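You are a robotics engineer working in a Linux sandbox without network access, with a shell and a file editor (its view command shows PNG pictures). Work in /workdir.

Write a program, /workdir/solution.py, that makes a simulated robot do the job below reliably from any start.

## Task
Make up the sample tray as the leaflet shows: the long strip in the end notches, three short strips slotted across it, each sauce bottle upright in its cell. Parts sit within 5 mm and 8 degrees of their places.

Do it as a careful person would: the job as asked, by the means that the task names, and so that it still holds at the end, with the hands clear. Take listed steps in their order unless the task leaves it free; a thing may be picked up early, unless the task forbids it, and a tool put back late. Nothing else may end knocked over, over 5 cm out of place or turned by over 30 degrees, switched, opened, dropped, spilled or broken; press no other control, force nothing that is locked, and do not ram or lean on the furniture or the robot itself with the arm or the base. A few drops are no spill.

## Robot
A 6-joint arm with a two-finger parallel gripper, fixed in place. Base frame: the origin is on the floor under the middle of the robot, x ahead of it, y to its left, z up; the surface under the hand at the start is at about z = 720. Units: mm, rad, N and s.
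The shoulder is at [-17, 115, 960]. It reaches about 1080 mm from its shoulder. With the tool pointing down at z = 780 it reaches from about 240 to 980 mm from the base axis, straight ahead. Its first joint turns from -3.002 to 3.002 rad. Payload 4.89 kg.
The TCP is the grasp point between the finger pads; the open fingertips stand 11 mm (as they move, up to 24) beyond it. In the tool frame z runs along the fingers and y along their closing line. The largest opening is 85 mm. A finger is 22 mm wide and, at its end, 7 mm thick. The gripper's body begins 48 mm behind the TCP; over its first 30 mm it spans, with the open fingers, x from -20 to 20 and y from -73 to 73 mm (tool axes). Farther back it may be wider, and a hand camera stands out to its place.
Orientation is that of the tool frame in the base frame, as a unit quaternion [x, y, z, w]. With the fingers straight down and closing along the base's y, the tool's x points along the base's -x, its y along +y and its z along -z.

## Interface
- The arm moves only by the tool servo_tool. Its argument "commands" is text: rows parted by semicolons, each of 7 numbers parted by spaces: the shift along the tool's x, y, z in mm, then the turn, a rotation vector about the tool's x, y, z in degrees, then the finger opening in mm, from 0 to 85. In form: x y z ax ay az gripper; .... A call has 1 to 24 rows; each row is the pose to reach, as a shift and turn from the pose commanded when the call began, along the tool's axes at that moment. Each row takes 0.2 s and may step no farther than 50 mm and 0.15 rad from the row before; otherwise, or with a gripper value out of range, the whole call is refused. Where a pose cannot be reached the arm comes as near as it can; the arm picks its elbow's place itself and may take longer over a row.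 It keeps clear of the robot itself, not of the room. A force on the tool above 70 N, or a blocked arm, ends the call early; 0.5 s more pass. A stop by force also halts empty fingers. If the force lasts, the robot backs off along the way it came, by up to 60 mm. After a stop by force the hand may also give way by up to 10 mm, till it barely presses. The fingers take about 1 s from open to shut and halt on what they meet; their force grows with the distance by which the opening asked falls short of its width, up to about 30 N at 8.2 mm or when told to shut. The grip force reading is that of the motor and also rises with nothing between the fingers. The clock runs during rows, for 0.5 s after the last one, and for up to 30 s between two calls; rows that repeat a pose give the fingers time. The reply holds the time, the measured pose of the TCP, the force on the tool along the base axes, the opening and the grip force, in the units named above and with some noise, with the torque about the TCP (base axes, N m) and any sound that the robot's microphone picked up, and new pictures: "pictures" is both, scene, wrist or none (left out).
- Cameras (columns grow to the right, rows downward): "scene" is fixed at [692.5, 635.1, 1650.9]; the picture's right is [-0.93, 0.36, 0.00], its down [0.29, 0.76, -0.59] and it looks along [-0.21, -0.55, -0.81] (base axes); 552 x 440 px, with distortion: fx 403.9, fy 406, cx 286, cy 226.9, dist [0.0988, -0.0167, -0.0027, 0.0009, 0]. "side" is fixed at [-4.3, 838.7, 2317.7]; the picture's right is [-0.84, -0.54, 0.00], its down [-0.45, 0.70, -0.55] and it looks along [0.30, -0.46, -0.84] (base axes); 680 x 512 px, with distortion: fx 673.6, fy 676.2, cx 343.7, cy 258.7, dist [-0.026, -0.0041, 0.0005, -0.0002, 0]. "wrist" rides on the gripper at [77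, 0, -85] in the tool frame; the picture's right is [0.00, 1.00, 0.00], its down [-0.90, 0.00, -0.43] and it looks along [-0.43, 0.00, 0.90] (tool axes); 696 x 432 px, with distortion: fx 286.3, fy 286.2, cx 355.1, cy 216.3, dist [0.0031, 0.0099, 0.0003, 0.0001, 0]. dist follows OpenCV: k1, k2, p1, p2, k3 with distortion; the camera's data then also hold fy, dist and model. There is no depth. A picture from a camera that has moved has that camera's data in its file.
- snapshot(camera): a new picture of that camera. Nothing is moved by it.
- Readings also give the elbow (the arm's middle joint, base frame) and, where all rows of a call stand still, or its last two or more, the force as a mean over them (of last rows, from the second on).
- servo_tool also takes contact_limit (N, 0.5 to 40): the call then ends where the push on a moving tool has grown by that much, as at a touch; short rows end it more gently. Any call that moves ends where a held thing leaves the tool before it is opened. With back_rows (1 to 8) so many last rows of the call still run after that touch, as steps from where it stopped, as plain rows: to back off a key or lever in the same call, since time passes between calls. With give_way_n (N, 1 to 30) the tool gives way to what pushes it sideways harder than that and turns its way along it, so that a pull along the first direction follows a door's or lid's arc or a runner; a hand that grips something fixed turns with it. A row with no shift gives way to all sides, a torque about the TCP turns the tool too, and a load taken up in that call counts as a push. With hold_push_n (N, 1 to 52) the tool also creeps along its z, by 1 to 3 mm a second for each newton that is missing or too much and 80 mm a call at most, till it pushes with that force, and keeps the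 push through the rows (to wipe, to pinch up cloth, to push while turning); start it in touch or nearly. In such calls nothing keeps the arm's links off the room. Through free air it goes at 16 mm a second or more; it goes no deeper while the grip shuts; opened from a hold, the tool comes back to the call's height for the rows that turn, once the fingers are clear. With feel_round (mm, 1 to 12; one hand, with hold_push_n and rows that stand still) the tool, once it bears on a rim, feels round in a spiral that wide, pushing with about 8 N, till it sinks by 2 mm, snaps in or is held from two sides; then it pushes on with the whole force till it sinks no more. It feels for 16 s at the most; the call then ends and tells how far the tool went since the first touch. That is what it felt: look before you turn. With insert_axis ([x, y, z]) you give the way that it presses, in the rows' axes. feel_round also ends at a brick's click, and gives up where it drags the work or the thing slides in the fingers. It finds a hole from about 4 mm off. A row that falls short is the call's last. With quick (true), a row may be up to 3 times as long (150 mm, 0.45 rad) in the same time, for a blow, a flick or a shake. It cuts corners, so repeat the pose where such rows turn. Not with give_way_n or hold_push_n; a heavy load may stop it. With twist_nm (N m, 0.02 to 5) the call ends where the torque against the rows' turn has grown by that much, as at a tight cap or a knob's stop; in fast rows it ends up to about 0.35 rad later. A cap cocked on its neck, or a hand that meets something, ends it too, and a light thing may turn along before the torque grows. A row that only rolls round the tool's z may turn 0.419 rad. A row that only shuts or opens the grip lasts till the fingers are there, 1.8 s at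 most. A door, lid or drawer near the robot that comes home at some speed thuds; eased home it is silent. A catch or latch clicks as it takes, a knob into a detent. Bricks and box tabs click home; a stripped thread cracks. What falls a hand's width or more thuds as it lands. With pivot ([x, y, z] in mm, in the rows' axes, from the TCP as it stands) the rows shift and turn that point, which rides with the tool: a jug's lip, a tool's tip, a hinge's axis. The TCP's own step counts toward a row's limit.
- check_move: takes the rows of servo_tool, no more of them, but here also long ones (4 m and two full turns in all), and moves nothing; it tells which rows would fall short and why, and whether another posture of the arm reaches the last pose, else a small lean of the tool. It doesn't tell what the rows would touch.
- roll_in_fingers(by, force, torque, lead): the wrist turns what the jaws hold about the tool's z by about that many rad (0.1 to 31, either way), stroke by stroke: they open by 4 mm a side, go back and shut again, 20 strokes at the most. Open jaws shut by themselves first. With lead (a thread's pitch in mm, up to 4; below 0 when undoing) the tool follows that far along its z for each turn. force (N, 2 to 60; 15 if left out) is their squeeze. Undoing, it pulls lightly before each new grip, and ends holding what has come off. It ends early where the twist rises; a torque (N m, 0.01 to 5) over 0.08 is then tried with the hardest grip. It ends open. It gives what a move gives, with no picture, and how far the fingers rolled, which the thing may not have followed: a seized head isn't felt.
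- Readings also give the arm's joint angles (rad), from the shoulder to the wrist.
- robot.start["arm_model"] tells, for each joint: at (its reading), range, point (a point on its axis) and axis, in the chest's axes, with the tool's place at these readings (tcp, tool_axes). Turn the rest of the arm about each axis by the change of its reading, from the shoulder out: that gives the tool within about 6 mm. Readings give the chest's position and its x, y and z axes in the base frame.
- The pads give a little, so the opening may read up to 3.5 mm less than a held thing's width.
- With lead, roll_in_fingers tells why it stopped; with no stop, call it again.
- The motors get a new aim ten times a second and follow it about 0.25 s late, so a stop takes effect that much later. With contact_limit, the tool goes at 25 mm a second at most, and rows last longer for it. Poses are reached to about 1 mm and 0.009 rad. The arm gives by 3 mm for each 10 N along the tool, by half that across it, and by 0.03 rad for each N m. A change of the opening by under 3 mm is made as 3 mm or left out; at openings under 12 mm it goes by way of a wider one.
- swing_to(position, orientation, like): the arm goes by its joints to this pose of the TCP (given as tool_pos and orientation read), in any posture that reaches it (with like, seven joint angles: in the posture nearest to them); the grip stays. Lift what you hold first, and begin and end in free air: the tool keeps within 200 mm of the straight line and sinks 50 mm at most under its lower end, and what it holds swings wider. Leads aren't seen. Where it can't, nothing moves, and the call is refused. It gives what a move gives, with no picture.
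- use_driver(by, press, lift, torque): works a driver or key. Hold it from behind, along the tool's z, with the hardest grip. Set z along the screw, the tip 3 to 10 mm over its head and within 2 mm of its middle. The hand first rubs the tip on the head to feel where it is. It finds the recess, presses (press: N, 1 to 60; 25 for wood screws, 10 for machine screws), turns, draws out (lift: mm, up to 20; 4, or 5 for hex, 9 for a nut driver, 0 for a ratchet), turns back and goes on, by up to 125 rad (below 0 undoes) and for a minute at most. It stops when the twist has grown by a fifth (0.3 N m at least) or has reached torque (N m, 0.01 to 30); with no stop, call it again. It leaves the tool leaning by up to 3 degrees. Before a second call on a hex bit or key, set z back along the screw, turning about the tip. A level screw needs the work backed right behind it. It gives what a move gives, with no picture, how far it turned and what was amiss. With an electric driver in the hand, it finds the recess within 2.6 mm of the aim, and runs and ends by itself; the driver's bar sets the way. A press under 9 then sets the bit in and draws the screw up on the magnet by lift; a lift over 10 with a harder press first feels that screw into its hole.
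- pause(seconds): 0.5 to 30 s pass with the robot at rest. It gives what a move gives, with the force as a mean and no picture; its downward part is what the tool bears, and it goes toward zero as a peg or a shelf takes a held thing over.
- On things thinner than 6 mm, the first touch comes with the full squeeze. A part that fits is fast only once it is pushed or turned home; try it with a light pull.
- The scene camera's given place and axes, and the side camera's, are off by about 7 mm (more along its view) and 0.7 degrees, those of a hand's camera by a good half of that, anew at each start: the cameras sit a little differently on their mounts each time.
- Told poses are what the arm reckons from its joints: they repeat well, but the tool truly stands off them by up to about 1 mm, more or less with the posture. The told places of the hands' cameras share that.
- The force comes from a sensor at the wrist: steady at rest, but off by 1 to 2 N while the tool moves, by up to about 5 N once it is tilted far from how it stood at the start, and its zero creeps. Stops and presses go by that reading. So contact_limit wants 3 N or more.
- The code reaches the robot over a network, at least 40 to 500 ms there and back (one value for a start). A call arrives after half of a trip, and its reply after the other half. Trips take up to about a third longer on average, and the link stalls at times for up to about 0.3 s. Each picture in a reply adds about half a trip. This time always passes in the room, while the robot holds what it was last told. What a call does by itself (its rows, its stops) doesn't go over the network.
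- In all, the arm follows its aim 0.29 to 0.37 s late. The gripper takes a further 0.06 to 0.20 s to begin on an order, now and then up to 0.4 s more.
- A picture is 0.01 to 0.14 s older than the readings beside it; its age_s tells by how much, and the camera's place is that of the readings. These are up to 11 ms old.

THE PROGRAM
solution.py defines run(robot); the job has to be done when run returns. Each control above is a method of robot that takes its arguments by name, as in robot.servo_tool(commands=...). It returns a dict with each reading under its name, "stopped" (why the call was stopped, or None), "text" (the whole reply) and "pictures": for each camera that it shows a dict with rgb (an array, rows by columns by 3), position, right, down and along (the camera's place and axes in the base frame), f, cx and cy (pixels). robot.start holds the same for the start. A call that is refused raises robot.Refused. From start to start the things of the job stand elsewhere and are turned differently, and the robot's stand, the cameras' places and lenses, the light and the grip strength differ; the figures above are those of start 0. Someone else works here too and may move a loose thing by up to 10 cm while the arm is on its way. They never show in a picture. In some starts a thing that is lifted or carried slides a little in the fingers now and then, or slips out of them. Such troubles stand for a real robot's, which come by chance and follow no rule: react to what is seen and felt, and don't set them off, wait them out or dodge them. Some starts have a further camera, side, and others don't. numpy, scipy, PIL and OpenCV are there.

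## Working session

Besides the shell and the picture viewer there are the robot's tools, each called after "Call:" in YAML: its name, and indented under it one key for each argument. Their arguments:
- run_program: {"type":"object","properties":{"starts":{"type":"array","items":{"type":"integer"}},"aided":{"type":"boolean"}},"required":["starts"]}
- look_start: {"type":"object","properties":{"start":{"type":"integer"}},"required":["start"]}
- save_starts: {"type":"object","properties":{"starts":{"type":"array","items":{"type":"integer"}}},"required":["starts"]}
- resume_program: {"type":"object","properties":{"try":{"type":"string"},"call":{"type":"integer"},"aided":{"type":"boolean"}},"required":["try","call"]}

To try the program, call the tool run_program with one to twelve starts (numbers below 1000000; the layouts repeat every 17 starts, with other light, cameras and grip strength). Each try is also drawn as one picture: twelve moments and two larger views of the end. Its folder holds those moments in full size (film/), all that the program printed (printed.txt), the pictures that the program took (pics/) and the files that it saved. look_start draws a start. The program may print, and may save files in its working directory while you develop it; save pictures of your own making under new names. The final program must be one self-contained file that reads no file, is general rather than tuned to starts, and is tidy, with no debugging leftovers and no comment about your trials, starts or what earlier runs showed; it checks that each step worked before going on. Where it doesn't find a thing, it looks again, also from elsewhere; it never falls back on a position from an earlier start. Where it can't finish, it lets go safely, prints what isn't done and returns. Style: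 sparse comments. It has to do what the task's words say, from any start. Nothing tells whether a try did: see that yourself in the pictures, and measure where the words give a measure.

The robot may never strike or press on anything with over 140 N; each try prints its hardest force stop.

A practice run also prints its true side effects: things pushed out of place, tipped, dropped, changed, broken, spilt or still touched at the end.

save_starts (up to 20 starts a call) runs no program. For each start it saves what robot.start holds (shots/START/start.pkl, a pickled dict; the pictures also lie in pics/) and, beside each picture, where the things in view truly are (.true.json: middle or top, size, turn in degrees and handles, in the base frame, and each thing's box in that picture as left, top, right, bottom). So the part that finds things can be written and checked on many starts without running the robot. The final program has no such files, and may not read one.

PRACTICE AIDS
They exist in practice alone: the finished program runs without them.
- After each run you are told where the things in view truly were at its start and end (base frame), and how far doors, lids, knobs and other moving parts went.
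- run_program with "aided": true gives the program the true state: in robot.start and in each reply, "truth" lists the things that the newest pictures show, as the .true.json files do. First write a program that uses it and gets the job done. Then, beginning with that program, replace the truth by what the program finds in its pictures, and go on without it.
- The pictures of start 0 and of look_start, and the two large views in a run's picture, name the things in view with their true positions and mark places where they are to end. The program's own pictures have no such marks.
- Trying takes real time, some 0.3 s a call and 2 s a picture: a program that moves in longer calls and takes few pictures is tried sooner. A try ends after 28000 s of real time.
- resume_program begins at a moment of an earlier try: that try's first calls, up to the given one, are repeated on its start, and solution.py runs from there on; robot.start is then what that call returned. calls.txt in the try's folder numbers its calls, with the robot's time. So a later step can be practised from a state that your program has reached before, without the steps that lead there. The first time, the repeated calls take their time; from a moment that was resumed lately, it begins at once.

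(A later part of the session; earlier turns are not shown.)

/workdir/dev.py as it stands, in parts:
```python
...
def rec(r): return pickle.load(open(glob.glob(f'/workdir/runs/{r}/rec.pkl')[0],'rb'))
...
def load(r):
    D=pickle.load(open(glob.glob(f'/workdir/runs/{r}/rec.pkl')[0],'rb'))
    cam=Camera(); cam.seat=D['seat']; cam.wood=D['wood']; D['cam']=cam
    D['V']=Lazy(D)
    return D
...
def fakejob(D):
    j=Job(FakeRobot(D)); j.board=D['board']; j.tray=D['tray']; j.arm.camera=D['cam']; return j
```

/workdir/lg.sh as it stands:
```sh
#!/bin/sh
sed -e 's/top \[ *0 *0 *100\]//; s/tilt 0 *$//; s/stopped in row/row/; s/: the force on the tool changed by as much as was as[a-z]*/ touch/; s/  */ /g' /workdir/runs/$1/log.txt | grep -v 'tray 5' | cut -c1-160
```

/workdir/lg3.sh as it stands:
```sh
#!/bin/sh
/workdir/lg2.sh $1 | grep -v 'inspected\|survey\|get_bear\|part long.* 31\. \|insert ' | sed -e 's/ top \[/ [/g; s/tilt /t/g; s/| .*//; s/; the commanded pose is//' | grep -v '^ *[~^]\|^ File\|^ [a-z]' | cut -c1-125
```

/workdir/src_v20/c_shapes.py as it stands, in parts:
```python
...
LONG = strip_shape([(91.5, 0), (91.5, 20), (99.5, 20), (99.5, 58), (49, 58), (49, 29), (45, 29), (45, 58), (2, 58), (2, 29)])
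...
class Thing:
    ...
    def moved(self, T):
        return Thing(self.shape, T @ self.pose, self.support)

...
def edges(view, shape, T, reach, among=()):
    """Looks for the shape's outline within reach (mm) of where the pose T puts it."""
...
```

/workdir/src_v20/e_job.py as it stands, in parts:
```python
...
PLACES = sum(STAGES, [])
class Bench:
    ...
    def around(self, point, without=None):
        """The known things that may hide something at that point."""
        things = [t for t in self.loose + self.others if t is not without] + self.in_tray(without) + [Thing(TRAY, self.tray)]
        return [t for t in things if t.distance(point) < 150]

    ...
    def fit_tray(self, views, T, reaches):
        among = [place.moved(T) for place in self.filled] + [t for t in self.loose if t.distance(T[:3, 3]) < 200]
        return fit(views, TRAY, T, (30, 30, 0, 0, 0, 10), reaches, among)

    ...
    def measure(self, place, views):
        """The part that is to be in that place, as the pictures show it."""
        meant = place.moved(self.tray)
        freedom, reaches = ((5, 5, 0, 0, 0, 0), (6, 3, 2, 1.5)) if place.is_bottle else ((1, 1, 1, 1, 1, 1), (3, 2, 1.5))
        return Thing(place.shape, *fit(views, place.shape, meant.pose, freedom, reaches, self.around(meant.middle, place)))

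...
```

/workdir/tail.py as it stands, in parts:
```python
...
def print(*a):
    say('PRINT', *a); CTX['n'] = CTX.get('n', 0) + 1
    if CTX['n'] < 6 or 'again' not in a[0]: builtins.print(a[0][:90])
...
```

Call:
run_program:
  starts: [102,105,109,112,116]

```text
start 102: the program ran to its end; ended at 587 s after 280 calls; force stops 0; side effects: none; picture: runs/021_start102/film.png
truly, at the start (base frame, mm): long divider strip middle [565.0, 317.0, 763.0], turned 0.0 degrees; short divider strip middle [535.0, 367.0, 763.0], turned 0.0 degrees; short divider strip middle [535.0, 417.0, 763.0], turned 0.0 degrees; short divider strip middle [535.0, 467.0, 763.0], turned 0.0 degrees; red sauce bottle middle [446.0, 40.0, 794.0], turned 114.0 degrees; yellow sauce bottle middle [502.0, -177.0, 794.0], turned -17.0 degrees; green sauce bottle middle [603.0, -425.0, 740.0], turned -179.0 degrees; white sauce bottle middle [647.0, -102.0, 794.0], turned -38.0 degrees; red sauce bottle middle [562.0, -422.0, 740.0], turned -177.0 degrees; yellow sauce bottle middle [640.0, -188.0, 794.0], turned -90.0 degrees; green sauce bottle middle [573.0, -196.0, 794.0], turned 32.0 degrees; white sauce bottle middle [450.0, 125.0, 794.0], turned -85.0 degrees
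truly, at the end (base frame, mm): long divider strip middle [601.0, 80.0, 765.0], turned 89.0 degrees; short divider strip middle [601.0, 33.0, 765.0], turned -1.0 degrees; short divider strip middle [601.0, 81.0, 765.0], turned -1.0 degrees; short divider strip middle [602.0, 127.0, 765.0], turned 0.0 degrees; red sauce bottle middle [625.0, 152.0, 798.0], turned 113.0 degrees; yellow sauce bottle middle [578.0, 58.0, 798.0], turned -17.0 degrees; green sauce bottle middle [576.0, 104.0, 798.0], turned 167.0 degrees; white sauce bottle middle [578.0, 151.0, 798.0], turned -40.0 degrees; red sauce bottle middle [577.0, 11.0, 798.0], turned 62.0 degrees; yellow sauce bottle middle [624.0, 105.0, 798.0], turned -91.0 degrees; green sauce bottle middle [625.0, 58.0, 798.0], turned 32.0 degrees; white sauce bottle middle [623.0, 9.0, 798.0], turned -85.0 degrees; white sample tray middle [601.0, 81.0, 753.0], turned -91.0 degrees; bottle work board middle [575.0, 82.0, 733.0], turned -90.0 degrees; sample tray leaflet middle [939.0, 46.0, 853.0], turned -85.0 degrees; rubber ball middle [660.0, -268.0, 754.0], turned -90.0 degrees
truly, parts that move: lid left corner tab turns from 85 (shut) to 0 (open) degrees: -0 at the start, -0 to -0 on the way, -0 at the end; lid left corner tab turns from 85 (shut) to 0 (open) degrees: -0 at the start, -0 to -0 on the way, -0 at the end
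The tray is made up.

start 105: the program ran to its end; ended at 630 s after 268 calls; force stops 0; side effects: none; picture: runs/021_start105/film.png
truly, at the start (base frame, mm): long divider strip middle [615.0, 367.0, 763.0], turned 0.0 degrees; short divider strip middle [585.0, 417.0, 763.0], turned 0.0 degrees; short divider strip middle [585.0, 467.0, 763.0], turned 0.0 degrees; short divider strip middle [585.0, 517.0, 763.0], turned 0.0 degrees; red sauce bottle middle [494.0, 185.0, 794.0], turned 142.0 degrees; yellow sauce bottle middle [513.0, -77.0, 794.0], turned 120.0 degrees; green sauce bottle middle [528.0, -267.0, 794.0], turned 111.0 degrees; white sauce bottle middle [560.0, 35.0, 794.0], turned 94.0 degrees; red sauce bottle middle [605.0, -218.0, 794.0], turned -90.0 degrees; yellow sauce bottle middle [700.0, -47.0, 794.0], turned -129.0 degrees; green sauce bottle middle [580.0, -89.0, 794.0], turned -174.0 degrees; white sauce bottle middle [635.0, -18.0, 794.0], turned 170.0 degrees; white sample tray middle [650.0, 132.0, 753.0], turned -90.0 degrees; bottle work board middle [625.0, 132.0, 733.0], turned -90.0 degrees; rubber ball middle [710.0, -218.0, 754.0], turned -90.0 degrees
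truly, at the end (base frame, mm): long divider strip middle [653.0, 129.0, 765.0], turned 89.0 degrees; short divider strip middle [652.0, 82.0, 765.0], turned -5.0 degrees; short divider strip middle [652.0, 128.0, 765.0], turned -1.0 degrees; short divider strip middle [654.0, 175.0, 765.0], turned -1.0 degrees; red sauce bottle middle [678.0, 199.0, 798.0], turned 140.0 degrees; yellow sauce bottle middle [629.0, 106.0, 798.0], turned 119.0 degrees; green sauce bottle middle [630.0, 151.0, 798.0], turned 110.0 degrees; white sauce bottle middle [675.0, 58.0, 798.0], turned 103.0 degrees; red sauce bottle middle [628.0, 62.0, 798.0], turned -90.0 degrees; yellow sauce bottle middle [676.0, 152.0, 798.0], turned -131.0 degrees; green sauce bottle middle [676.0, 105.0, 798.0], turned 177.0 degrees; white sauce bottle middle [630.0, 200.0, 798.0], turned -109.0 degrees; white sample tray middle [653.0, 129.0, 753.0], turned -91.0 degrees; bottle work board middle [625.0, 132.0, 733.0], turned -90.0 degrees; rubber ball middle [710.0, -218.0, 754.0], turned -90.0 degrees; sample tray leaflet middle [990.0, 196.0, 853.0], turned -103.0 degrees
truly, parts that move: lid left corner tab turns from 85 (shut) to 0 (open) degrees: -0 at the start, -0 to -0 on the way, -0 at the end; lid left corner tab turns from 85 (shut) to 0 (open) degrees: -0 at the start, -0 to -0 on the way, -0 at the end
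Trying again: the green bottle slipped out
Trying again: stopped in row 5: the held thing left the tool; the commanded pose is now the measured one
The tray is made up.

start 109: the program ran to its end; ended at 538 s after 228 calls; force stops 0; side effects: none; picture: runs/021_start109/film.png
truly, at the start (base frame, mm): long divider strip middle [765.0, 417.0, 763.0], turned 0.0 degrees; short divider strip middle [735.0, 467.0, 763.0], turned 0.0 degrees; short divider strip middle [735.0, 517.0, 763.0], turned 0.0 degrees; short divider strip middle [735.0, 567.0, 763.0], turned 0.0 degrees; red sauce bottle middle [840.0, -8.0, 794.0], turned -90.0 degrees; yellow sauce bottle middle [636.0, -86.0, 794.0], turned -26.0 degrees; green sauce bottle middle [647.0, -216.0, 794.0], turned 33.0 degrees; white sauce bottle middle [638.0, 14.0, 794.0], turned 104.0 degrees; red sauce bottle middle [784.0, -308.0, 740.0], turned -3.0 degrees; yellow sauce bottle middle [840.0, -88.0, 794.0], turned -90.0 degrees; green sauce bottle middle [713.0, -112.0, 794.0], turned 82.0 degrees; white sauce bottle middle [702.0, 61.0, 794.0], turned 83.0 degrees; bottle work board middle [775.0, 182.0, 733.0], turned -90.0 degrees; white sample tray middle [800.0, 182.0, 753.0], turned -90.0 degrees
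truly, at the end (base frame, mm): long divider strip middle [800.0, 182.0, 765.0], turned 90.0 degrees; short divider strip middle [800.0, 135.0, 765.0], turned 0.0 degrees; short divider strip middle [800.0, 182.0, 765.0], turned 0.0 degrees; short divider strip middle [799.0, 229.0, 765.0], turned 0.0 degrees; red sauce bottle middle [823.0, 253.0, 798.0], turned -90.0 degrees; yellow sauce bottle middle [777.0, 160.0, 798.0], turned -25.0 degrees; green sauce bottle middle [777.0, 207.0, 798.0], turned 33.0 degrees; white sauce bottle middle [776.0, 254.0, 798.0], turned 104.0 degrees; red sauce bottle middle [776.0, 113.0, 798.0], turned 63.0 degrees; yellow sauce bottle middle [823.0, 207.0, 798.0], turned -90.0 degrees; green sauce bottle middle [824.0, 159.0, 798.0], turned 81.0 degrees; white sauce bottle middle [824.0, 113.0, 798.0], turned 82.0 degrees; white sample tray middle [800.0, 182.0, 753.0], turned -90.0 degrees; bottle work board middle [775.0, 182.0, 733.0], turned -90.0 degrees; rubber ball middle [860.0, -168.0, 754.0], turned -90.0 degrees; sample tray leaflet middle [1154.0, 314.0, 853.0], turned -77.0 degrees
truly, parts that move: lid left corner tab turns from 85 (shut) to 0 (open) degrees: -0 at the start, -0 to -0 on the way, -0 at the end; lid left corner tab turns from 85 (shut) to 0 (open) degrees: -0 at the start, -0 to -0 on the way, -0 at the end; lid left corner tab turns from 85 (shut) to 0 (open) degrees: -0 at the start, -0 to -0 on the way, -0 at the end
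The tray is made up.

start 112: the program ran to its end; ended at 463 s after 201 calls; force stops 0; side effects: none; picture: runs/021_start112/film.png
truly, at the start (base frame, mm): long divider strip middle [715.0, 367.0, 763.0], turned 0.0 degrees; short divider strip middle [685.0, 417.0, 763.0], turned 0.0 degrees; short divider strip middle [685.0, 467.0, 763.0], turned 0.0 degrees; short divider strip middle [685.0, 517.0, 763.0], turned 0.0 degrees; red sauce bottle middle [790.0, -58.0, 794.0], turned -90.0 degrees; yellow sauce bottle middle [698.0, -66.0, 794.0], turned -171.0 degrees; green sauce bottle middle [611.0, -283.0, 794.0], turned -52.0 degrees; white sauce bottle middle [715.0, -1.0, 794.0], turned 0.0 degrees; red sauce bottle middle [714.0, -202.0, 794.0], turned -32.0 degrees; yellow sauce bottle middle [790.0, -138.0, 794.0], turned -90.0 degrees; green sauce bottle middle [705.0, -138.0, 794.0], turned -90.0 degrees; white sauce bottle middle [641.0, 62.0, 794.0], turned -11.0 degrees; rubber ball middle [810.0, -218.0, 754.0], turned -90.0 degrees
truly, at the end (base frame, mm): long divider strip middle [750.0, 134.0, 765.0], turned 91.0 degrees; short divider strip middle [751.0, 87.0, 765.0], turned 1.0 degrees; short divider strip middle [750.0, 134.0, 765.0], turned 1.0 degrees; short divider strip middle [749.0, 181.0, 765.0], turned 1.0 degrees; red sauce bottle middle [772.0, 205.0, 798.0], turned -89.0 degrees; yellow sauce bottle middle [773.0, 157.0, 798.0], turned -167.0 degrees; green sauce bottle middle [726.0, 157.0, 798.0], turned -50.0 degrees; white sauce bottle middle [725.0, 204.0, 798.0], turned 1.0 degrees; red sauce bottle middle [727.0, 62.0, 798.0], turned -32.0 degrees; yellow sauce bottle middle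 [727.0, 110.0, 798.0], turned -89.0 degrees; green sauce bottle middle [773.0, 111.0, 798.0], turned -89.0 degrees; white sauce bottle middle [775.0, 64.0, 798.0], turned -13.0 degrees; white sample tray middle [750.0, 133.0, 753.0], turned -89.0 degrees; bottle work board middle [725.0, 132.0, 733.0], turned -90.0 degrees; rubber ball middle [810.0, -218.0, 754.0], turned -90.0 degrees; sample tray leaflet middle [1120.0, 93.0, 853.0], turned -70.0 degrees
truly, parts that move: lid left corner tab turns from 85 (shut) to 0 (open) degrees: -0 at the start, -0 to -0 on the way, -0 at the end; lid left corner tab turns from 85 (shut) to 0 (open) degrees: -0 at the start, -0 to -0 on the way, -0 at the end; lid left corner tab turns from 85 (shut) to 0 (open) degrees: -0 at the start, -0 to -0 on the way, -0 at the end
The tray is made up.

start 116: the program ran to its end; ended at 960 s after 366 calls; force stops 0; side effects: none; picture: runs/021_start116/film.png
truly, at the start (base frame, mm): long divider strip middle [665.0, 417.0, 763.0], turned 0.0 degrees; short divider strip middle [635.0, 467.0, 763.0], turned 0.0 degrees; short divider strip middle [635.0, 517.0, 763.0], turned 0.0 degrees; short divider strip middle [635.0, 567.0, 763.0], turned 0.0 degrees; red sauce bottle middle [592.0, 25.0, 794.0], turned 151.0 degrees; yellow sauce bottle middle [594.0, -84.0, 794.0], turned 83.0 degrees; green sauce bottle middle [653.0, -316.0, 740.0], turned 177.0 degrees; white sauce bottle middle [747.0, 45.0, 794.0], turned 135.0 degrees; red sauce bottle middle [609.0, -321.0, 740.0], turned -164.0 degrees; yellow sauce bottle middle [602.0, -160.0, 794.0], turned -40.0 degrees; green sauce bottle middle [655.0, -88.0, 794.0], turned -90.0 degrees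; white sauce bottle middle [578.0, 112.0, 794.0], turned 169.0 degrees
truly, at the end (base frame, mm): long divider strip middle [701.0, 182.0, 765.0], turned -90.0 degrees; short divider strip middle [700.0, 135.0, 765.0], turned 0.0 degrees; short divider strip middle [701.0, 182.0, 765.0], turned 0.0 degrees; short divider strip middle [701.0, 229.0, 765.0], turned 0.0 degrees; red sauce bottle middle [723.0, 253.0, 798.0], turned 152.0 degrees; yellow sauce bottle middle [724.0, 206.0, 798.0], turned 83.0 degrees; green sauce bottle middle [653.0, -316.0, 740.0], turned 177.0 degrees; white sauce bottle middle [676.0, 253.0, 798.0], turned 135.0 degrees; red sauce bottle middle [609.0, -321.0, 740.0], turned -164.0 degrees; yellow sauce bottle middle [677.0, 160.0, 798.0], turned -42.0 degrees; green sauce bottle middle [723.0, 158.0, 798.0], turned -90.0 degrees; white sauce bottle middle [724.0, 112.0, 798.0], turned 167.0 degrees; rubber ball middle [760.0, -168.0, 754.0], turned -90.0 degrees
truly, parts that move: lid left corner tab turns from 85 (shut) to 0 (open) degrees: -0 at the start, -0 to -0 on the way, -0 at the end; lid left corner tab turns from 85 (shut) to 0 (open) degrees: -0 at the start, -0 to -0 on the way, -0 at the end; lid left corner tab turns from 85 (shut) to 0 (open) degrees: -0 at the start, -0 to -0 on the way, -0 at the end
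Trying again: stopped in row 13: the held thing left the tool; the commanded pose is now the measured one
Trying again: there is no room to take the green bottle
Trying again: there is no room to take the green bottle
Trying again: there is no room to take the green bottle
Trying again: there is no room to take the green bottle
Trying again: there is no room to take the green bottle
Trying again: there is no room to take the green bottle
Trying again: there is no room to take the green bottle
Trying again: there is no room to take the green bottle
Trying again: there is no room to take the green bottle
Trying again: there is no room to take the green bottle
Trying again: there is no room to take the green bottle
Trying again: there is no room to take the green bottle
Trying again: there is no room to take the green bottle
Trying again: there is no room to take the green bottle
Trying again: there is no room to take the green bottle
Trying again: there is no room to take the green bottle
Trying again: there is no room to take the green bottle
Trying again: there is no room to take the green bottle
Trying again: there is no room to take the green bottle
Trying again: there is no room to take the green bottle
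Not in the tray: green bottle, red bottle
```

```bash
cd /workdir; ls runs/021_start116 runs/021_start116/film; ls runs/021_start116/pics | wc -l; ls runs/021_start116/pics | tail -20; cat dev.py; cat calls.py; cat lg2.sh; cat ed.py
```

```text
runs/021_start116:
calls.txt
film
film.png
pics
printed.txt
solution.py

runs/021_start116/film:
00_0s.png
01_44s.png
02_80s.png
03_118s.png
04_167s.png
05_239s.png
06_302s.png
07_419s.png
08_585s.png
09_727s.png
10_850s.png
11_960s.png
460
409_wrist.json
409_wrist.png
410_wrist.json
410_wrist.png
411_wrist.json
411_wrist.png
412_wrist.json
412_wrist.png
413_wrist.json
413_wrist.png
414_wrist.json
414_wrist.png
415_wrist.json
415_wrist.png
417_wrist.json
417_wrist.png
418_wrist.json
418_wrist.png
420_wrist.json
420_wrist.png
import glob,pickle,sys,numpy as np,cv2
np.set_printoptions(suppress=True,precision=2,linewidth=170)
SRC=''.join(open(f).read() for f in sorted(glob.glob('/workdir/src/*.py')))
exec(compile(SRC,'core.py','exec')); open('/workdir/core.py','w').write(SRC)
def rec(r): return pickle.load(open(glob.glob(f'/workdir/runs/{r}/rec.pkl')[0],'rb'))
def toolpose(o): return pose(o['tool_pos'],Rotation.from_quat(o['orientation']).as_matrix())
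def mkview(o,cam): return View(o['pictures']['wrist'],cam,toolpose(o),o['finger_gap'])
def save(ims,n=3,name='/workdir/pics/m.png'):
    ims=[np.clip(i,0,255).astype(np.uint8) for i in ims]; ims=[np.dstack([i]*3) if i.ndim==2 else i for i in ims]
    while len(ims)%n: ims.append(ims[0]*0)
    cv2.imwrite(name,np.vstack([np.hstack(ims[i:i+n]) for i in range(0,len(ims),n)])[...,::-1])
def trueboard(R):
    L=[t for t in R[0][1]['truth'] if 'long' in t['name']][0]; B=turn(UP,L['yaw']); o=np.array(L['centre'])+B@[35,-235,0]; o[2]=732
    return pose(o-B@[25,0,0],B)
RUNS=['007_start34','007_start43','008_start41','008_start46','008_start48','008_start49']
class Lazy:
    def __init__(s,D): s.D=D; s.k=[i for i,(t,k,o) in enumerate(D['rec']) if 'wrist' in o['pictures']]
    def __iter__(s): return iter(s.k)
    def __getitem__(s,i):
        o=dict(s.D['rec'][i][2]); p=o['pictures']['wrist']; o['pictures']={'wrist':dict(p,rgb=cv2.imdecode(p['rgb'],1))}
        return mkview(o,s.D['cam'])
    def items(s): return ((i,s[i]) for i in s.k)
def load(r):
    D=pickle.load(open(glob.glob(f'/workdir/runs/{r}/rec.pkl')[0],'rb'))
    cam=Camera(); cam.seat=D['seat']; cam.wood=D['wood']; D['cam']=cam
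    D['V']=Lazy(D)
    return D
def draw(v,shape,T,reach=2,im=None,among=()):
    im=v.rgb.copy() if im is None else im
    p,n,o,px,s=edges(v,shape,T,reach,among)
    if len(p):
        for q,k,oo,pp in zip(v.project(p),s,o,px):
            cv2.circle(im,tuple(np.round(q).astype(int).tolist()),1,(0,255,255) if k>.5 and abs(oo)<pp+.4 else (255,0,255),-1)
    return im
class FakeRobot:
    class Refused(Exception): pass
    def __init__(s,D): s.start=D['rec'][0][2]
def fakejob(D):
    j=Job(FakeRobot(D)); j.board=D['board']; j.tray=D['tray']; j.arm.camera=D['cam']; return j
from dev import *
D=pickle.load(open(f'runs/{sys.argv[1]}/rec.pkl','rb')); R=D['rec']; B=inverse(D['board'])
for i in range(int(sys.argv[2]),int(sys.argv[3])):
    tag,k,o=R[i]; T=toolpose(o)
    print(i,tag[-14:],apply(B,T[:3,3]).round(1),'z',(B[:3,:3]@T[:3,2]).round(2),'x',(B[:3,:3]@T[:3,0]).round(1),'g',o['finger_gap'],o['grip_force'],o['force'],o['torque'],(o['stopped'] or '')[8:40])
#!/bin/sh
/workdir/lg.sh $1 | grep -v 'measured\| tray [0-9]\|confirm\|part .* bottle\| others \|part short.* 31\. ' | sed -e 's/ strip//g; s/Trying again: //' | cut -c1-150
def sub(f,a,b,n=1):
    f='/workdir/src/'+[x for x in __import__('os').listdir('/workdir/src') if x.startswith(f)][0]
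    s=open(f).read(); assert a in s,(f,a); open(f,'w').write(s.replace(a,b,n))
```

View /workdir/runs/021_start116/film.png

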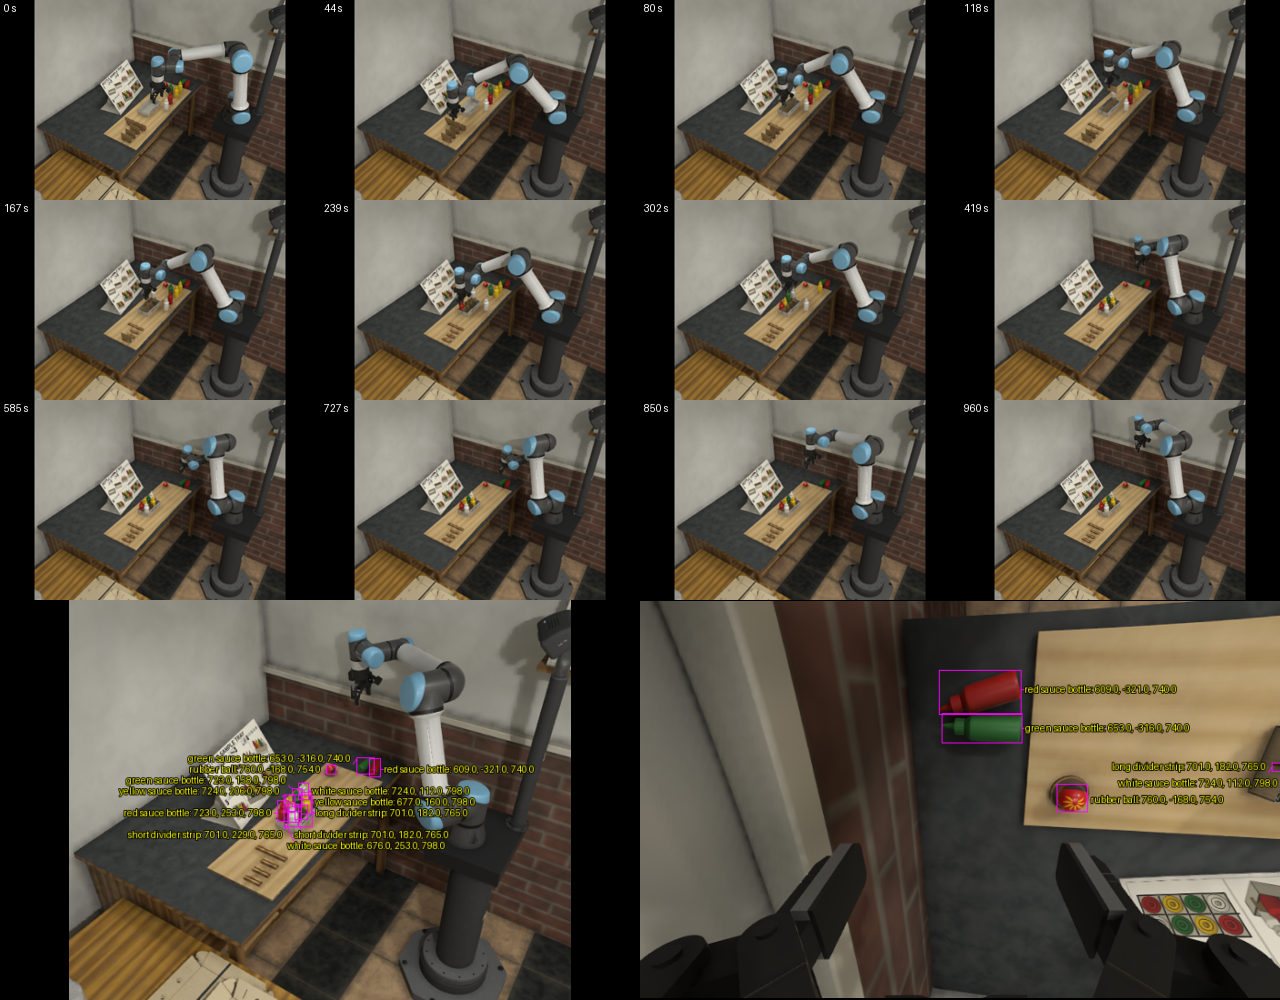

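```bash
cd /workdir; ./lg3.sh 020_start9 | awk 'f||/FORCED/{f=1;print}' | head -70
```

```text
100 FORCED [('yellow', [27.0, -67.0, 88.0], 35.0, 45)]
101 stop forced drop tcp [ 52.6 -3.1 262.1] F [-0.1, -0.5, -0.3] gap 0.0
101 PRINT forced drop
110 stand_up yellow bottle [ 27.3 -68.3 87.6] [-70 1 72] s=0.94 err [-0.2 -0.9 -0.4] t45
110 take yellow bottle [ 27.3 -68.3 87.6] [-70 1 72] s=0.94 err [-0.2 -0.9 -0.4] t45 
115 set_down 
118 stop t: 266.9
tool_pos: [520.1, -32.9, 923.1]
orientation: [0.965, -0.202, tcp [-104.4 -165.4 191.1] F [1.6, -0.1, -1.4] gap 41.6
118 PRINT out of reach
118 set_down 
122 stop row 6 touch tcp [ 40.7 -67.8 104.9] F [1.0, 0.1, -1.6] gap 41.2
135 stand_up yellow bottle [ 24.3 -71.7 85.9] [-84 15 53] s=0.93 err [-0.1 -0.3 -1.1] t58
135 take yellow bottle [ 24.3 -71.7 85.9] [-84 15 53] s=0.93 err [-0.1 -0.3 -1.1] t58 
140 set_down 
144 stop row 4 touch tcp [ -85.6 -187. 62.9] F [-1.4, 0.7, 5.1] gap 42.8
149 take yellow bottle [-135.7 -279.3 62. ] s=0.79 err [ 0.7 0.2 -0. ] 
155 FORCED [('red sa', [52.0, 67.0, 66.0], 90.0, 0), ('yellow', [-199.0, -238.0, -712.0], 94.0, 90), ('yellow', [-96.0, -152.
156 stop forced drop tcp [ -92.5 -211.8 260.4] F [0.1, -0.4, 0.4] gap 0.0
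156 PRINT forced drop
164 take green bottle [ -31.8 -254.7 62. ] s=0.66 err [ 0.6 -0.2 -0. ] 
174 stop row 15 touch tcp [ 49.9 -29.3 113.6] F [0.7, 0.3, 1.0] gap 25.2
178 take white bottle [-120. -61.6 62. ] s=0.87 err [ 0.5 -0.1 -0. ] 
188 stop row 15 touch tcp [ 48.1 -76.9 112.7] F [0.0, -0.4, 0.6] gap 25.2
194 stand_up yellow bottle [ -95.2 -153. 19.6] [71 71 0] s=0.94 err [ 0.4 -0.5 -0.4] t90
194 take yellow bottle [ -95.2 -153. 19.6] [71 71 0] s=0.94 err [ 0.4 -0.5 -0.4] t90 
199 set_down 
203 stop row 13 touch tcp [ -52.1 -244. 52.5] F [-1.9, -1.9, 2.8] gap 40.3
208 take yellow bottle [ -47. -248.9 62. ] s=0.55 err [-4.5 1.5 -1. ] t6 
218 stop row 15 touch tcp [ 51. 17.8 112.9] F [-0.4, 0.2, 0.9] gap 25.2
222 take green bottle [ -69.6 -359.5 62. ] s=0.59 err [ 0.8 -0. -0. ] 
232 stop row 15 touch tcp [ 4.5 19.6 113.8] F [-0.5, -0.1, 0.9] gap 26.0
236 take red bottle [ 20.2 -378.3 62. ] s=0.72 err [ 0.6 0.1 -0. ] 
246 stop row 15 touch tcp [ 1.8 -73.6 114.3] F [-0.1, 0.5, 1.1] gap 25.6
252 stand_up white bottle [ -67. -490.8 8.9] [ 7 -100 0] s=0.97 err [ 0.3 -0.3 0.9] t90
252 take white bottle [ -67. -490.8 8.9] [ 7 -100 0] s=0.97 err [ 0.3 -0.3 0.9] t90 
257 set_down 
261 stop row 13 touch tcp [ -49.4 -229.8 29.8] F [0.1, -0.1, 0.9] gap 39.9
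267 PRINT the white bottle is not where it was
276 stand_up white bottle [ -26.1 -245.2 20.2] [ 0 -100 0] s=0.98 err [ 0.4 -0.8 0.2] t90
276 take white bottle [ -26.1 -245.2 20.2] [ 0 -100 0] s=0.98 err [ 0.4 -0.8 0.2] t90 
281 set_down 
286 stop row 13 touch tcp [ -49.7 -249.6 54.5] F [0.6, 0.8, -1.3] gap 40.7
291 take white bottle [ -46.2 -245.5 62. ] s=0.54 err [-5.8 2. -2. ] t7 
301 stop row 13 touch tcp [ 5.3 67.3 126.5] F [-0.6, 0.3, 0.3] gap 25.2
304 PRINT no yellow bottle is to be seen
311 PRINT no yellow bottle is to be seen
318 PRINT no yellow bottle is to be seen
325 PRINT no yellow bottle is to be seen
332 PRINT no yellow bottle is to be seen
339 PRINT no yellow bottle is to be seen
346 PRINT no yellow bottle is to be seen
353 PRINT no yellow bottle is to be seen
360 PRINT no yellow bottle is to be seen
367 PRINT no yellow bottle is to be seen
374 PRINT no yellow bottle is to be seen
381 PRINT no yellow bottle is to be seen
388 PRINT no yellow bottle is to be seen
395 PRINT no yellow bottle is to be seen
402 PRINT no yellow bottle is to be seen
409 PRINT no yellow bottle is to be seen
416 PRINT no yellow bottle is to be seen
423 PRINT no yellow bottle is to be seen
430 PRINT no yellow bottle is to be seen
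437 PRINT no yellow bottle is to be seen
438 PRINT Not in the tray: yellow bottle
438 cpu 83 t 1042 mem 344
```

```bash
cd /workdir; grep -n -B2 -A1 "left the tool" runs/021_start105/calls.txt runs/021_start116/calls.txt | cut -c1-260 | head -20; sed -n 1,3p runs/021_start105/calls.txt | cut -c1-300; python calls.py 020_start13 164 170; python calls.py 020_start13 188 193
```

```text
1 2.6 s servo_tool
2 5.3 s servo_tool
3 7.3 s servo_tool
164 stand_up/take [ 61.5 -69.1 129.3] z [-0.38  0.09 -0.92] x [-0.9  0.2  0.4] g 57.1 0.1 [-0.6, 0.0, 1.7] [-0.06, -0.16, -0.02] 
165 stand_up/take [ 43.1 -64.6  83. ] z [-0.37  0.09 -0.92] x [-0.9  0.2  0.4] g 57.1 0.0 [-0.8, 0.3, 2.1] [-0.1, -0.2, 0.01] 
166 stand_up/take [ 43.  -64.6  83.3] z [-0.38  0.09 -0.92] x [-0.9  0.2  0.4] g 40.7 27.8 [-0.3, 0.4, 2.0] [-0.09, -0.06, 0.01] 
167 stand_up/take [ 43.1 -64.8 112.9] z [-0.38  0.09 -0.92] x [-0.9  0.2  0.4] g 40.7 28.1 [-0.7, 0.0, 0.4] [-0.04, -0.11, -0.02] 
168 nd_up/set_down [ 43.  -64.8 191.4] z [-0.38  0.09 -0.92] x [-0.9  0.2  0.4] g 40.7 27.5 [-0.6, -0.2, 0.2] [-0.01, -0.07, -0.03] 
169 nd_up/set_down [ -37.5 -350.8  189.5] z [-0.34  0.   -0.94] x [ 0.9  0.  -0.3] g 40.7 28.0 [-0.7, 0.8, 1.2] [-0.13, -0.15, 0.02] 
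188 take [-133.3 -259.9  178.5] z [ 0.   -0.05 -1.  ] x [-1. -0. -0.] g 48.1 0.1 [-0.1, -0.3, 1.0] [0.03, -0.03, -0.02] 
189 take [-132.6 -262.7  129. ] z [ 0.   -0.05 -1.  ] x [-1. -0. -0.] g 48.1 0.0 [0.3, 0.3, 1.3] [-0.03, 0.03, -0.02] 
190 take [-132.6 -262.7  129. ] z [ 0.   -0.05 -1.  ] x [-1. -0. -0.] g 10.7 27.7 [0.2, 0.1, 1.3] [-0.02, 0.02, -0.02] 
191  [-132.6 -262.7  129. ] z [ 0.   -0.05 -1.  ] x [-1. -0. -0.] g 21.2 0.0 [0.0, 0.3, 1.4] [-0.04, -0.01, -0.01] 
192  [-133.5 -260.1  188.6] z [ 0.   -0.05 -1.  ] x [-1. -0. -0.] g 21.2 0.0 [0.6, -0.3, 0.2] [0.03, 0.08, -0.02] 
```

```bash
cd /workdir; grep -H -B1 "stop.*left the tool\|slipped out" runs/*/log.txt | grep -v '^--' | sed -e 's/runs\///; s/\/log.txt//; s/stopped in row//; s/; the commanded.*tcp//; s/: the held thing left the tool//' | cut -c1-130 | head -50; grep -h FORCED runs/020*/log.txt | cut -c1-220; grep -h "forced drop tcp" runs/020*/log.txt | cut -c1-80; cat runs/021_start105/printed.txt | cut -c1-200 | head
```

```text
008_start41-red [  40. -190.  794.]
008_start41:STOP  1; the commanded pose is now the measured one [837.2 -28.4 839.2]
008_start48:STOP  6; the commanded pose is now the measured one [681.2 308.4 929.7]
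008_start48-short
008_start48:STOP  8; the commanded pose is now the measured one [719.6 182.4 899.9]
008_start48-gap 0.0 [0.3, -1.3, 7.4]
008_start48:STOP  3; the commanded pose is now the measured one [ 651.7 -330.7  799. ]
013_start18- 49 take short strip [-38.9 335.1  31. ] top [  0   0 100] s=0.57 err [ 0.1  0.5 -0. ] tilt 0 
013_start18: 54  stop  4 [-19.  335.3  86.4] F [-0.2, 0.7, -0.5] gap 0.0
013_start18: 54 PRINT Trying again:  4; the commanded pose is now the measured one
013_start31- 65 take short strip [-39.3 384.3  31. ] top [  0   0 100] s=0.70 err [-0.1 -0.7  0. ] tilt 0 
013_start31: 70 PRINT Trying again: the short strip slipped out
013_start31- 88 insert short strip
013_start31: 90  stop  12 [ 39.7  77.8 203. ] F [0.0, 0.3, -0.3] gap 0.0
013_start31: 90 PRINT Trying again:  12; the commanded pose is now the measured one
013_start33- 36 insert short strip
013_start33: 38  stop  4 [ -4.8 208.1 203.8] F [-0.3, 0.4, -0.1] gap 0.0
013_start33: 38 PRINT Trying again:  4; the commanded pose is now the measured one
014_start19- 46  set_down  
014_start19: 48   stop  15 [-143.3  209.3  165.4] F [0.9, -0.8, 0.4] gap 56.5
014_start19: 48 PRINT Trying again:  15; the commanded pose is now the measured one
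014_start31-111  set_down  
014_start31:113   stop  7 [-121.8  233.9  167.7] F [0.2, 0.4, -0.4] gap 56.4
014_start31:113 PRINT Trying again:  7; the commanded pose is now the measured one
017_start19-126 insert short strip
017_start19:128  stop  9 [ 23.4 116.2 203.8] F [0.5, 0.1, 0.7] gap 0.0
017_start19:128 PRINT Trying again:  9; the commanded pose is now the measured one
017_start8-142   stop  14: the force on the tool changed by as much as was ask tcp [-115.   438.4   14.3] F [0.3, -2.9, 2.8] gap 6
017_start8:145   stop  3 [-115.3  438.7   32.5] F [0.5, -2.6, -0.4] gap 55.8
017_start8:145 PRINT Trying again:  3; the commanded pose is now the measured one
020_start13-412 take green bottle [-108.7 -411.5   62. ] top [  0   0 100] s=0.89 err [ 0.9 -0.3 -0. ] tilt 0 
020_start13:416  stop  1 [ -94.8 -411.8  134.5] F [0.8, -0.1, 1.4] gap 0.0
020_start13:416 PRINT Trying again:  1; the commanded pose is now the measured one
020_start15-201  set_down  
020_start15:204   stop  5 [ -49.  -230.2   64.2] F [0.2, 0.6, 7.3] gap 0.0
020_start15:204 PRINT Trying again:  5; the commanded pose is now the measured one
153  FORCED [('red sa', [30.0, -61.0, 89.0], -77.0, 47)]
554  FORCED [('yellow', [-277.0, -260.0, -712.0], -90.0, 90), ('green ', [-446.0, -322.0, -687.0], 58.0, 62), ('yellow', [-17.0, -160.0, 62.0], 40.0, 0)]
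 86  FORCED [('red sa', [12.0, 4.0, 124.0], 153.0, 0)]
100  FORCED [('red sa', [174.0, 110.0, 8.0], 9.0, 90)]
170  FORCED [('yellow', [-53.0, -153.0, 62.0], -151.0, 0)]
185  FORCED [('yellow', [2.0, -21.0, 66.0], -146.0, 0)]
100  FORCED [('yellow', [-95.0, -143.0, 20.0], -61.0, 90)]
115  FORCED [('yellow', [-130.0, -350.0, 20.0], -18.0, 90)]
100  FORCED [('yellow', [27.0, -67.0, 88.0], 35.0, 45)]
155  FORCED [('red sa', [52.0, 67.0, 66.0], 90.0, 0), ('yellow', [-199.0, -238.0, -712.0], 94.0, 90), ('yellow', [-96.0, -152.0, 20.0], 135.0, 90)]
154  stop forced drop tcp [ 55.6  -8.1 260.8] F [0.2, -1.0, 0.8] gap 0.0
555  stop forced drop tcp [  6.3 -98.6 259.7] F [0.2, -0.3, 1.7] gap 0.0
 87  stop forced drop tcp [ 48.5  70.  263.1] F [0.1, 0.3, 0.1] gap 0.0
101  stop forced drop tcp [ 48.9  70.5 262.5] F [0.1, -0.2, 0.2] gap 0.0
171  stop forced drop tcp [-30.  -98.1 261.2] F [-0.2, 0.1, -0.2] gap 0.0
186  stop forced drop tcp [  1.8 -22.7 263. ] F [-0.1, 0.1, 0.0] gap 0.0
101  stop forced drop tcp [ 11.8 -42.2 260.7] F [-0.4, 0.3, 0.2] gap 0.0
116  stop forced drop tcp [ -65.9 -196.5  258. ] F [-0.6, 0.0, -1.0] gap 0.0
101  stop forced drop tcp [ 52.6  -3.1 262.1] F [-0.1, -0.5, -0.3] gap 0.0
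156  stop forced drop tcp [ -92.5 -211.8  260.4] F [0.1, -0.4, 0.4] gap 0.0
Trying again: the green bottle slipped out
Trying again: stopped in row 5: the held thing left the tool; the commanded pose is now the measured one
The tray is made up.
```

```bash
cd /workdir; cat > t27.py <<'E'
from dev import *
import itertools
for r in sys.argv[1:]:
    D=load(r); j=fakejob(D); R=D['rec']
    groups=[(t,[i for i,_ in g]) for t,g in itertools.groupby([(i,R[i][0]) for i in range(len(R))],key=lambda x:x[1])]
    n=0
    for t,idx in groups:
        if t not in('survey','review'): continue
        n+=1
        if n>4 and t=='survey': continue
        idx=[i for i in idx if 'wrist' in R[i][2]['pictures']]
        idx=idx[5:7] if t=='survey' else idx[:4]
        V=[D['V'][i] for i in idx]
        tr=R[idx[-1]][2]['truth']; j.tray=D['tray']
        j.filled=[p for p in PLACES if not p.is_bottle or any('sauce' in x['name'] and np.linalg.norm(np.array(x['centre'])-p.moved(j.tray).middle)<10 for x in tr)]
        j.tray,s=j.fit_tray(V,j.tray,(8,4,2,1.5))
        there=[int(any('div' in x['name'] and ('long' in x['name'])==(p.shape is LONG) and np.linalg.norm(np.array(x['centre'])-p.moved(j.tray).middle)<5 for x in tr)) for p in PLACES[:4]]
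        out=[]
        for p in PLACES[:4]:
            m=j.measure(p,V); cnt=sum(len(edges(v,p.shape,m.pose,1.5,j.around(m.middle,p))[0]) for v in V)
            out.append('%.2f/%d'%(m.support,cnt))
        print(r,t,idx[0],len(j.filled)-4,there,out)
E
python t27.py 020_start9 020_start13 020_start6 020_start15 020_start14
```

```text
020_start9 survey 106 1 [1, 1, 1, 1] ['0.60/187', '0.28/112', '0.64/110', '0.66/99']
020_start9 survey 131 1 [1, 0, 1, 1] ['0.53/206', '0.21/117', '0.63/111', '0.72/87']
020_start9 survey 161 1 [1, 0, 1, 1] ['0.67/203', '0.00/111', '0.71/112', '0.60/100']
020_start9 survey 272 6 [1, 0, 1, 1] ['0.58/123', '0.18/51', '0.78/49', '0.57/57']
020_start13 survey 91 0 [1, 0, 0, 0] ['0.84/214', '0.00/111', '0.00/111', '0.00/111']
020_start13 survey 159 0 [1, 1, 1, 1] ['0.65/216', '0.55/120', '0.68/120', '0.74/111']
020_start13 survey 184 0 [0, 0, 0, 0] ['0.00/214', '0.00/123', '0.00/124', '0.00/123']
020_start13 survey 199 0 [0, 0, 0, 0] ['0.00/217', '0.00/123', '0.00/124', '0.00/123']
020_start6 survey 106 1 [1, 1, 1, 1] ['0.71/206', '0.73/120', '0.74/113', '0.72/91']
020_start6 survey 121 1 [1, 1, 1, 1] ['0.73/198', '0.72/120', '0.77/110', '0.72/96']
020_start6 review 302 8 [1, 1, 1, 1] ['0.71/154', '0.75/58', '0.77/40', '0.64/53']
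020_start15 survey 176 6 [1, 1, 1, 1] ['0.78/150', '0.79/60', '0.84/50', '0.82/37']
020_start15 survey 191 7 [1, 1, 1, 1] ['0.78/104', '0.86/46', '0.82/22', '0.82/41']
020_start15 survey 212 7 [1, 1, 1, 1] ['0.78/103', '0.89/45', '0.86/22', '0.82/37']
020_start15 review 245 8 [1, 1, 1, 1] ['0.75/163', '0.82/44', '0.83/39', '0.63/63']
020_start14 survey 92 0 [1, 1, 1, 1] ['0.48/178', '0.59/110', '0.61/119', '0.56/116']
020_start14 survey 106 0 [1, 1, 1, 1] ['0.68/185', '0.86/94', '0.82/119', '0.84/110']
020_start14 survey 158 3 [1, 1, 1, 1] ['0.69/205', '0.80/67', '0.74/65', '0.72/98']
020_start14 survey 168 3 [1, 1, 1, 1] ['0.71/213', '0.80/68', '0.73/66', '0.65/99']
```

```bash
cd /workdir; cat > t28.py <<'E'
from dev import *
import re
for f in sorted(glob.glob('runs/01[0-9]*/rec.pkl')+glob.glob('runs/020*/rec.pkl')):
    D=pickle.load(open(f,'rb'))
    if not isinstance(D,dict): continue
    R=D['rec']; known=[]; out=[]
    for i,(tag,k,o) in enumerate(R):
        for t in o.get('truth') or []:
            if not any(w in t['name'] for w in('sauce','tray','ball','div')) or 'leaflet' in t['name']: continue
            c=np.array(t['centre']); same=[q for q in known if q[0]==t['name']]
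            if any(np.linalg.norm(q[1]-c)<6 for q in same): continue
            n={'sauce':2,'short':3}.get('sauce' if 'sauce' in t['name'] else t['name'][:5],1)
            if len(same)>=n and (n==1 and 'div' not in t['name'] or tag.split('/')[0] in('get_bearings','')): out.append((i,tag[-12:],t['name'][:12],(c-min(same,key=lambda q:np.linalg.norm(q[1]-c))[1]).round().tolist()))
            known.append((t['name'],c))
    if out: print(f[5:-8],out[:3])
    del D,R
E
python t28.py
```

```text
010_start2 [(293, 'm/press_home', 'white sample', [6.0, 0.0, 0.0]), (538, 'insert', 'white sample', [6.0, -2.0, 0.0])]
012_start19 [(42, '', 'short divide', [0.0, 0.0, 116.0]), (43, '', 'short divide', [51.0, -281.0, -2.0]), (62, '', 'short divide', [-1.0, 50.0, 0.0])]
012_start3 [(36, '', 'short divide', [1.0, 1.0, 116.0]), (37, '', 'short divide', [45.0, -307.0, -6.0]), (56, '', 'short divide', [0.0, 50.0, 0.0])]
012_start4 [(36, '', 'short divide', [0.0, 0.0, 116.0]), (37, '', 'short divide', [54.0, -285.0, -1.0]), (56, '', 'short divide', [0.0, 51.0, 0.0])]
012_start5 [(37, '', 'short divide', [0.0, 0.0, 116.0]), (38, '', 'short divide', [53.0, -285.0, -2.0]), (57, '', 'short divide', [0.0, 50.0, 0.0])]
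012_start8 [(19, '', 'long divider', [0.0, 0.0, 116.0]), (20, '', 'long divider', [21.0, -146.0, 10.0]), (39, '', 'short divide', [-1.0, 0.0, 115.0])]
013_start48 [(215, '', 'red sauce bo', [-7.0, 0.0, 0.0])]
014_start17 [(143, 'lay_out/take', 'white sample', [11.0, 5.0, 0.0]), (144, 'lay_out/take', 'white sample', [1.0, 0.0, 29.0]), (145, 'out/set_down', 'white sample', [-1.0, 0.0, 140.0])]
020_start13 [(372, '', 'yellow sauce', [-141.0, 1.0, -727.0]), (416, '', 'green sauce ', [-253.0, 73.0, -694.0]), (582, '', 'long divider', [4.0, -9.0, 3.0])]
020_start9 [(114, 'tand_up/take', 'white sample', [1.0, -10.0, 0.0])]
```

```bash
cd /workdir; awk '$1>=184 && $1<=192' runs/020_start13/log.txt | grep -v "measured\| tray " | cut -c1-140 | head -20; awk '$1>=200 && $1<=222' runs/020_start13/log.txt | grep "take\|inspected" | cut -c1-140 | head -6; python calls.py 020_start9 114 119;  python calls.py 020_start15 200 205
```

```text
186  part white bottle [  29.4 -235.2   19.4] top [  -3 -100    1] s=0.98 err [ 0.   1.  -0.6] tilt 90
186  part yellow bottle [-145.2 -260.4   62. ] top [  0   0 100] s=0.89 err [-0.6  0.9 -0. ] tilt 0
186  part red bottle [  13.8 -506.6    6.2] top [  -2 -100    1] s=0.88 err [ 0.3 -0.3 -1.8] tilt 90
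186  part white bottle [-106.9 -105.7   62. ] top [  0   0 100] s=0.85 err [-0.3  1.5 -0. ] tilt 0
186  part green bottle [-107.8 -407.2   62. ] top [  0   0 100] s=0.68 err [-0.2  0.  -0. ] tilt 0
186  part yellow bottle [  34.2 -339.6   18.7] top [-60 -80   0] s=0.64 err [-0.2  0.6 -1.3] tilt 90
186  part red bottle [   6.5 -358.1   54.3] top [ 88 -40 -24] s=0.97 err [ 0.1  1.1 -0.7] tilt 104
186  others [[85.0, -347.0, -0.0], [-33.0, -352.0, -0.0]]
187 inspected yellow bottle [-144.6 -261.3   62. ] top [  0   0 100] s=1.00 err [-0. -0. -0.] tilt 0
187 take yellow bottle [-144.6 -261.3   62. ] top [  0   0 100] s=1.00 err [-0. -0. -0.] tilt 0 
191 PRINT Trying again: the fingers missed the yellow bottle
202 inspected green bottle [-106.8 -407.7   62. ] top [  0   0 100] s=0.87 err [ 0.7 -0.5 -0. ] tilt 0
202 take green bottle [-106.8 -407.7   62. ] top [  0   0 100] s=0.87 err [ 0.7 -0.5 -0. ] tilt 0 
217 inspected yellow bottle [-144.6 -260.2   62. ] top [  0   0 100] s=0.97 err [ 0.   0.1 -0. ] tilt 0
217 take yellow bottle [-144.6 -260.2   62. ] top [  0   0 100] s=0.97 err [ 0.   0.1 -0. ] tilt 0 
114 stand_up/take [ 41.1 -68.7 111. ] z [-0.43  0.01 -0.9 ] x [-0.9  0.   0.4] g 41.6 38.6 [1.2, 0.5, -1.9] [-0.02, 0.25, 0.01] 
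115 nd_up/set_down [ 41.2 -69.  191.8] z [-0.43  0.01 -0.9 ] x [-0.9  0.   0.4] g 41.6 39.2 [1.9, 0.3, -2.3] [-0.01, 0.34, 0.0] 
116 nd_up/set_down [ -37.1 -121.9  192.1] z [ 0.01  0.   -1.  ] x [-1. -0. -0.] g 41.6 38.6 [0.3, -0.5, -0.3] [0.11, 0.03, 0.01] 
117 nd_up/set_down [-104.4 -165.4  191.1] z [-0.33  0.06 -0.94] x [ 0.9 -0.4 -0.3] g 41.6 39.1 [1.6, -0.1, -1.4] [0.05, 0.25, 0.01] 
118 set_down [ -31.8 -116.5  191.3] z [ 0.   -0.01 -1.  ] x [-1. -0.  0.] g 41.2 38.6 [-0.5, 0.2, -0.6] [0.01, -0.07, -0.01] 
200 stand_up/take [ -34.9 -480.3   42.8] z [ 0.   -0.01 -1.  ] x [-0.  1. -0.] g 40.0 21.0 [0.2, 0.1, -0.4] [-0.01, 0.04, -0.02] 
201 nd_up/set_down [ -35.2 -480.   174.7] z [-0.   -0.01 -1.  ] x [-0.  1. -0.] g 40.0 20.6 [-0.1, 0.1, -0.4] [-0.02, -0.01, -0.01] 
202 nd_up/set_down [ -49.6 -230.2  174.2] z [-0. -0. -1.] x [ 0.  1. -0.] g 40.0 21.1 [-0.2, 0.3, 0.0] [-0.05, -0.02, 0.0] 
203 nd_up/set_down [ -49.  -230.2   64.2] z [ 0. -0. -1.] x [-0.  1. -0.] g 0.0 11.3 [0.2, 0.6, 7.3] [0.01, -0.05, -0.01] in row 5: the held thing left th
204  [ -49.  -230.2   64.5] z [ 0. -0. -1.] x [-0.  1. -0.] g 10.0 0.0 [0.0, 0.2, -0.3] [-0.02, 0.0, -0.01] 
```

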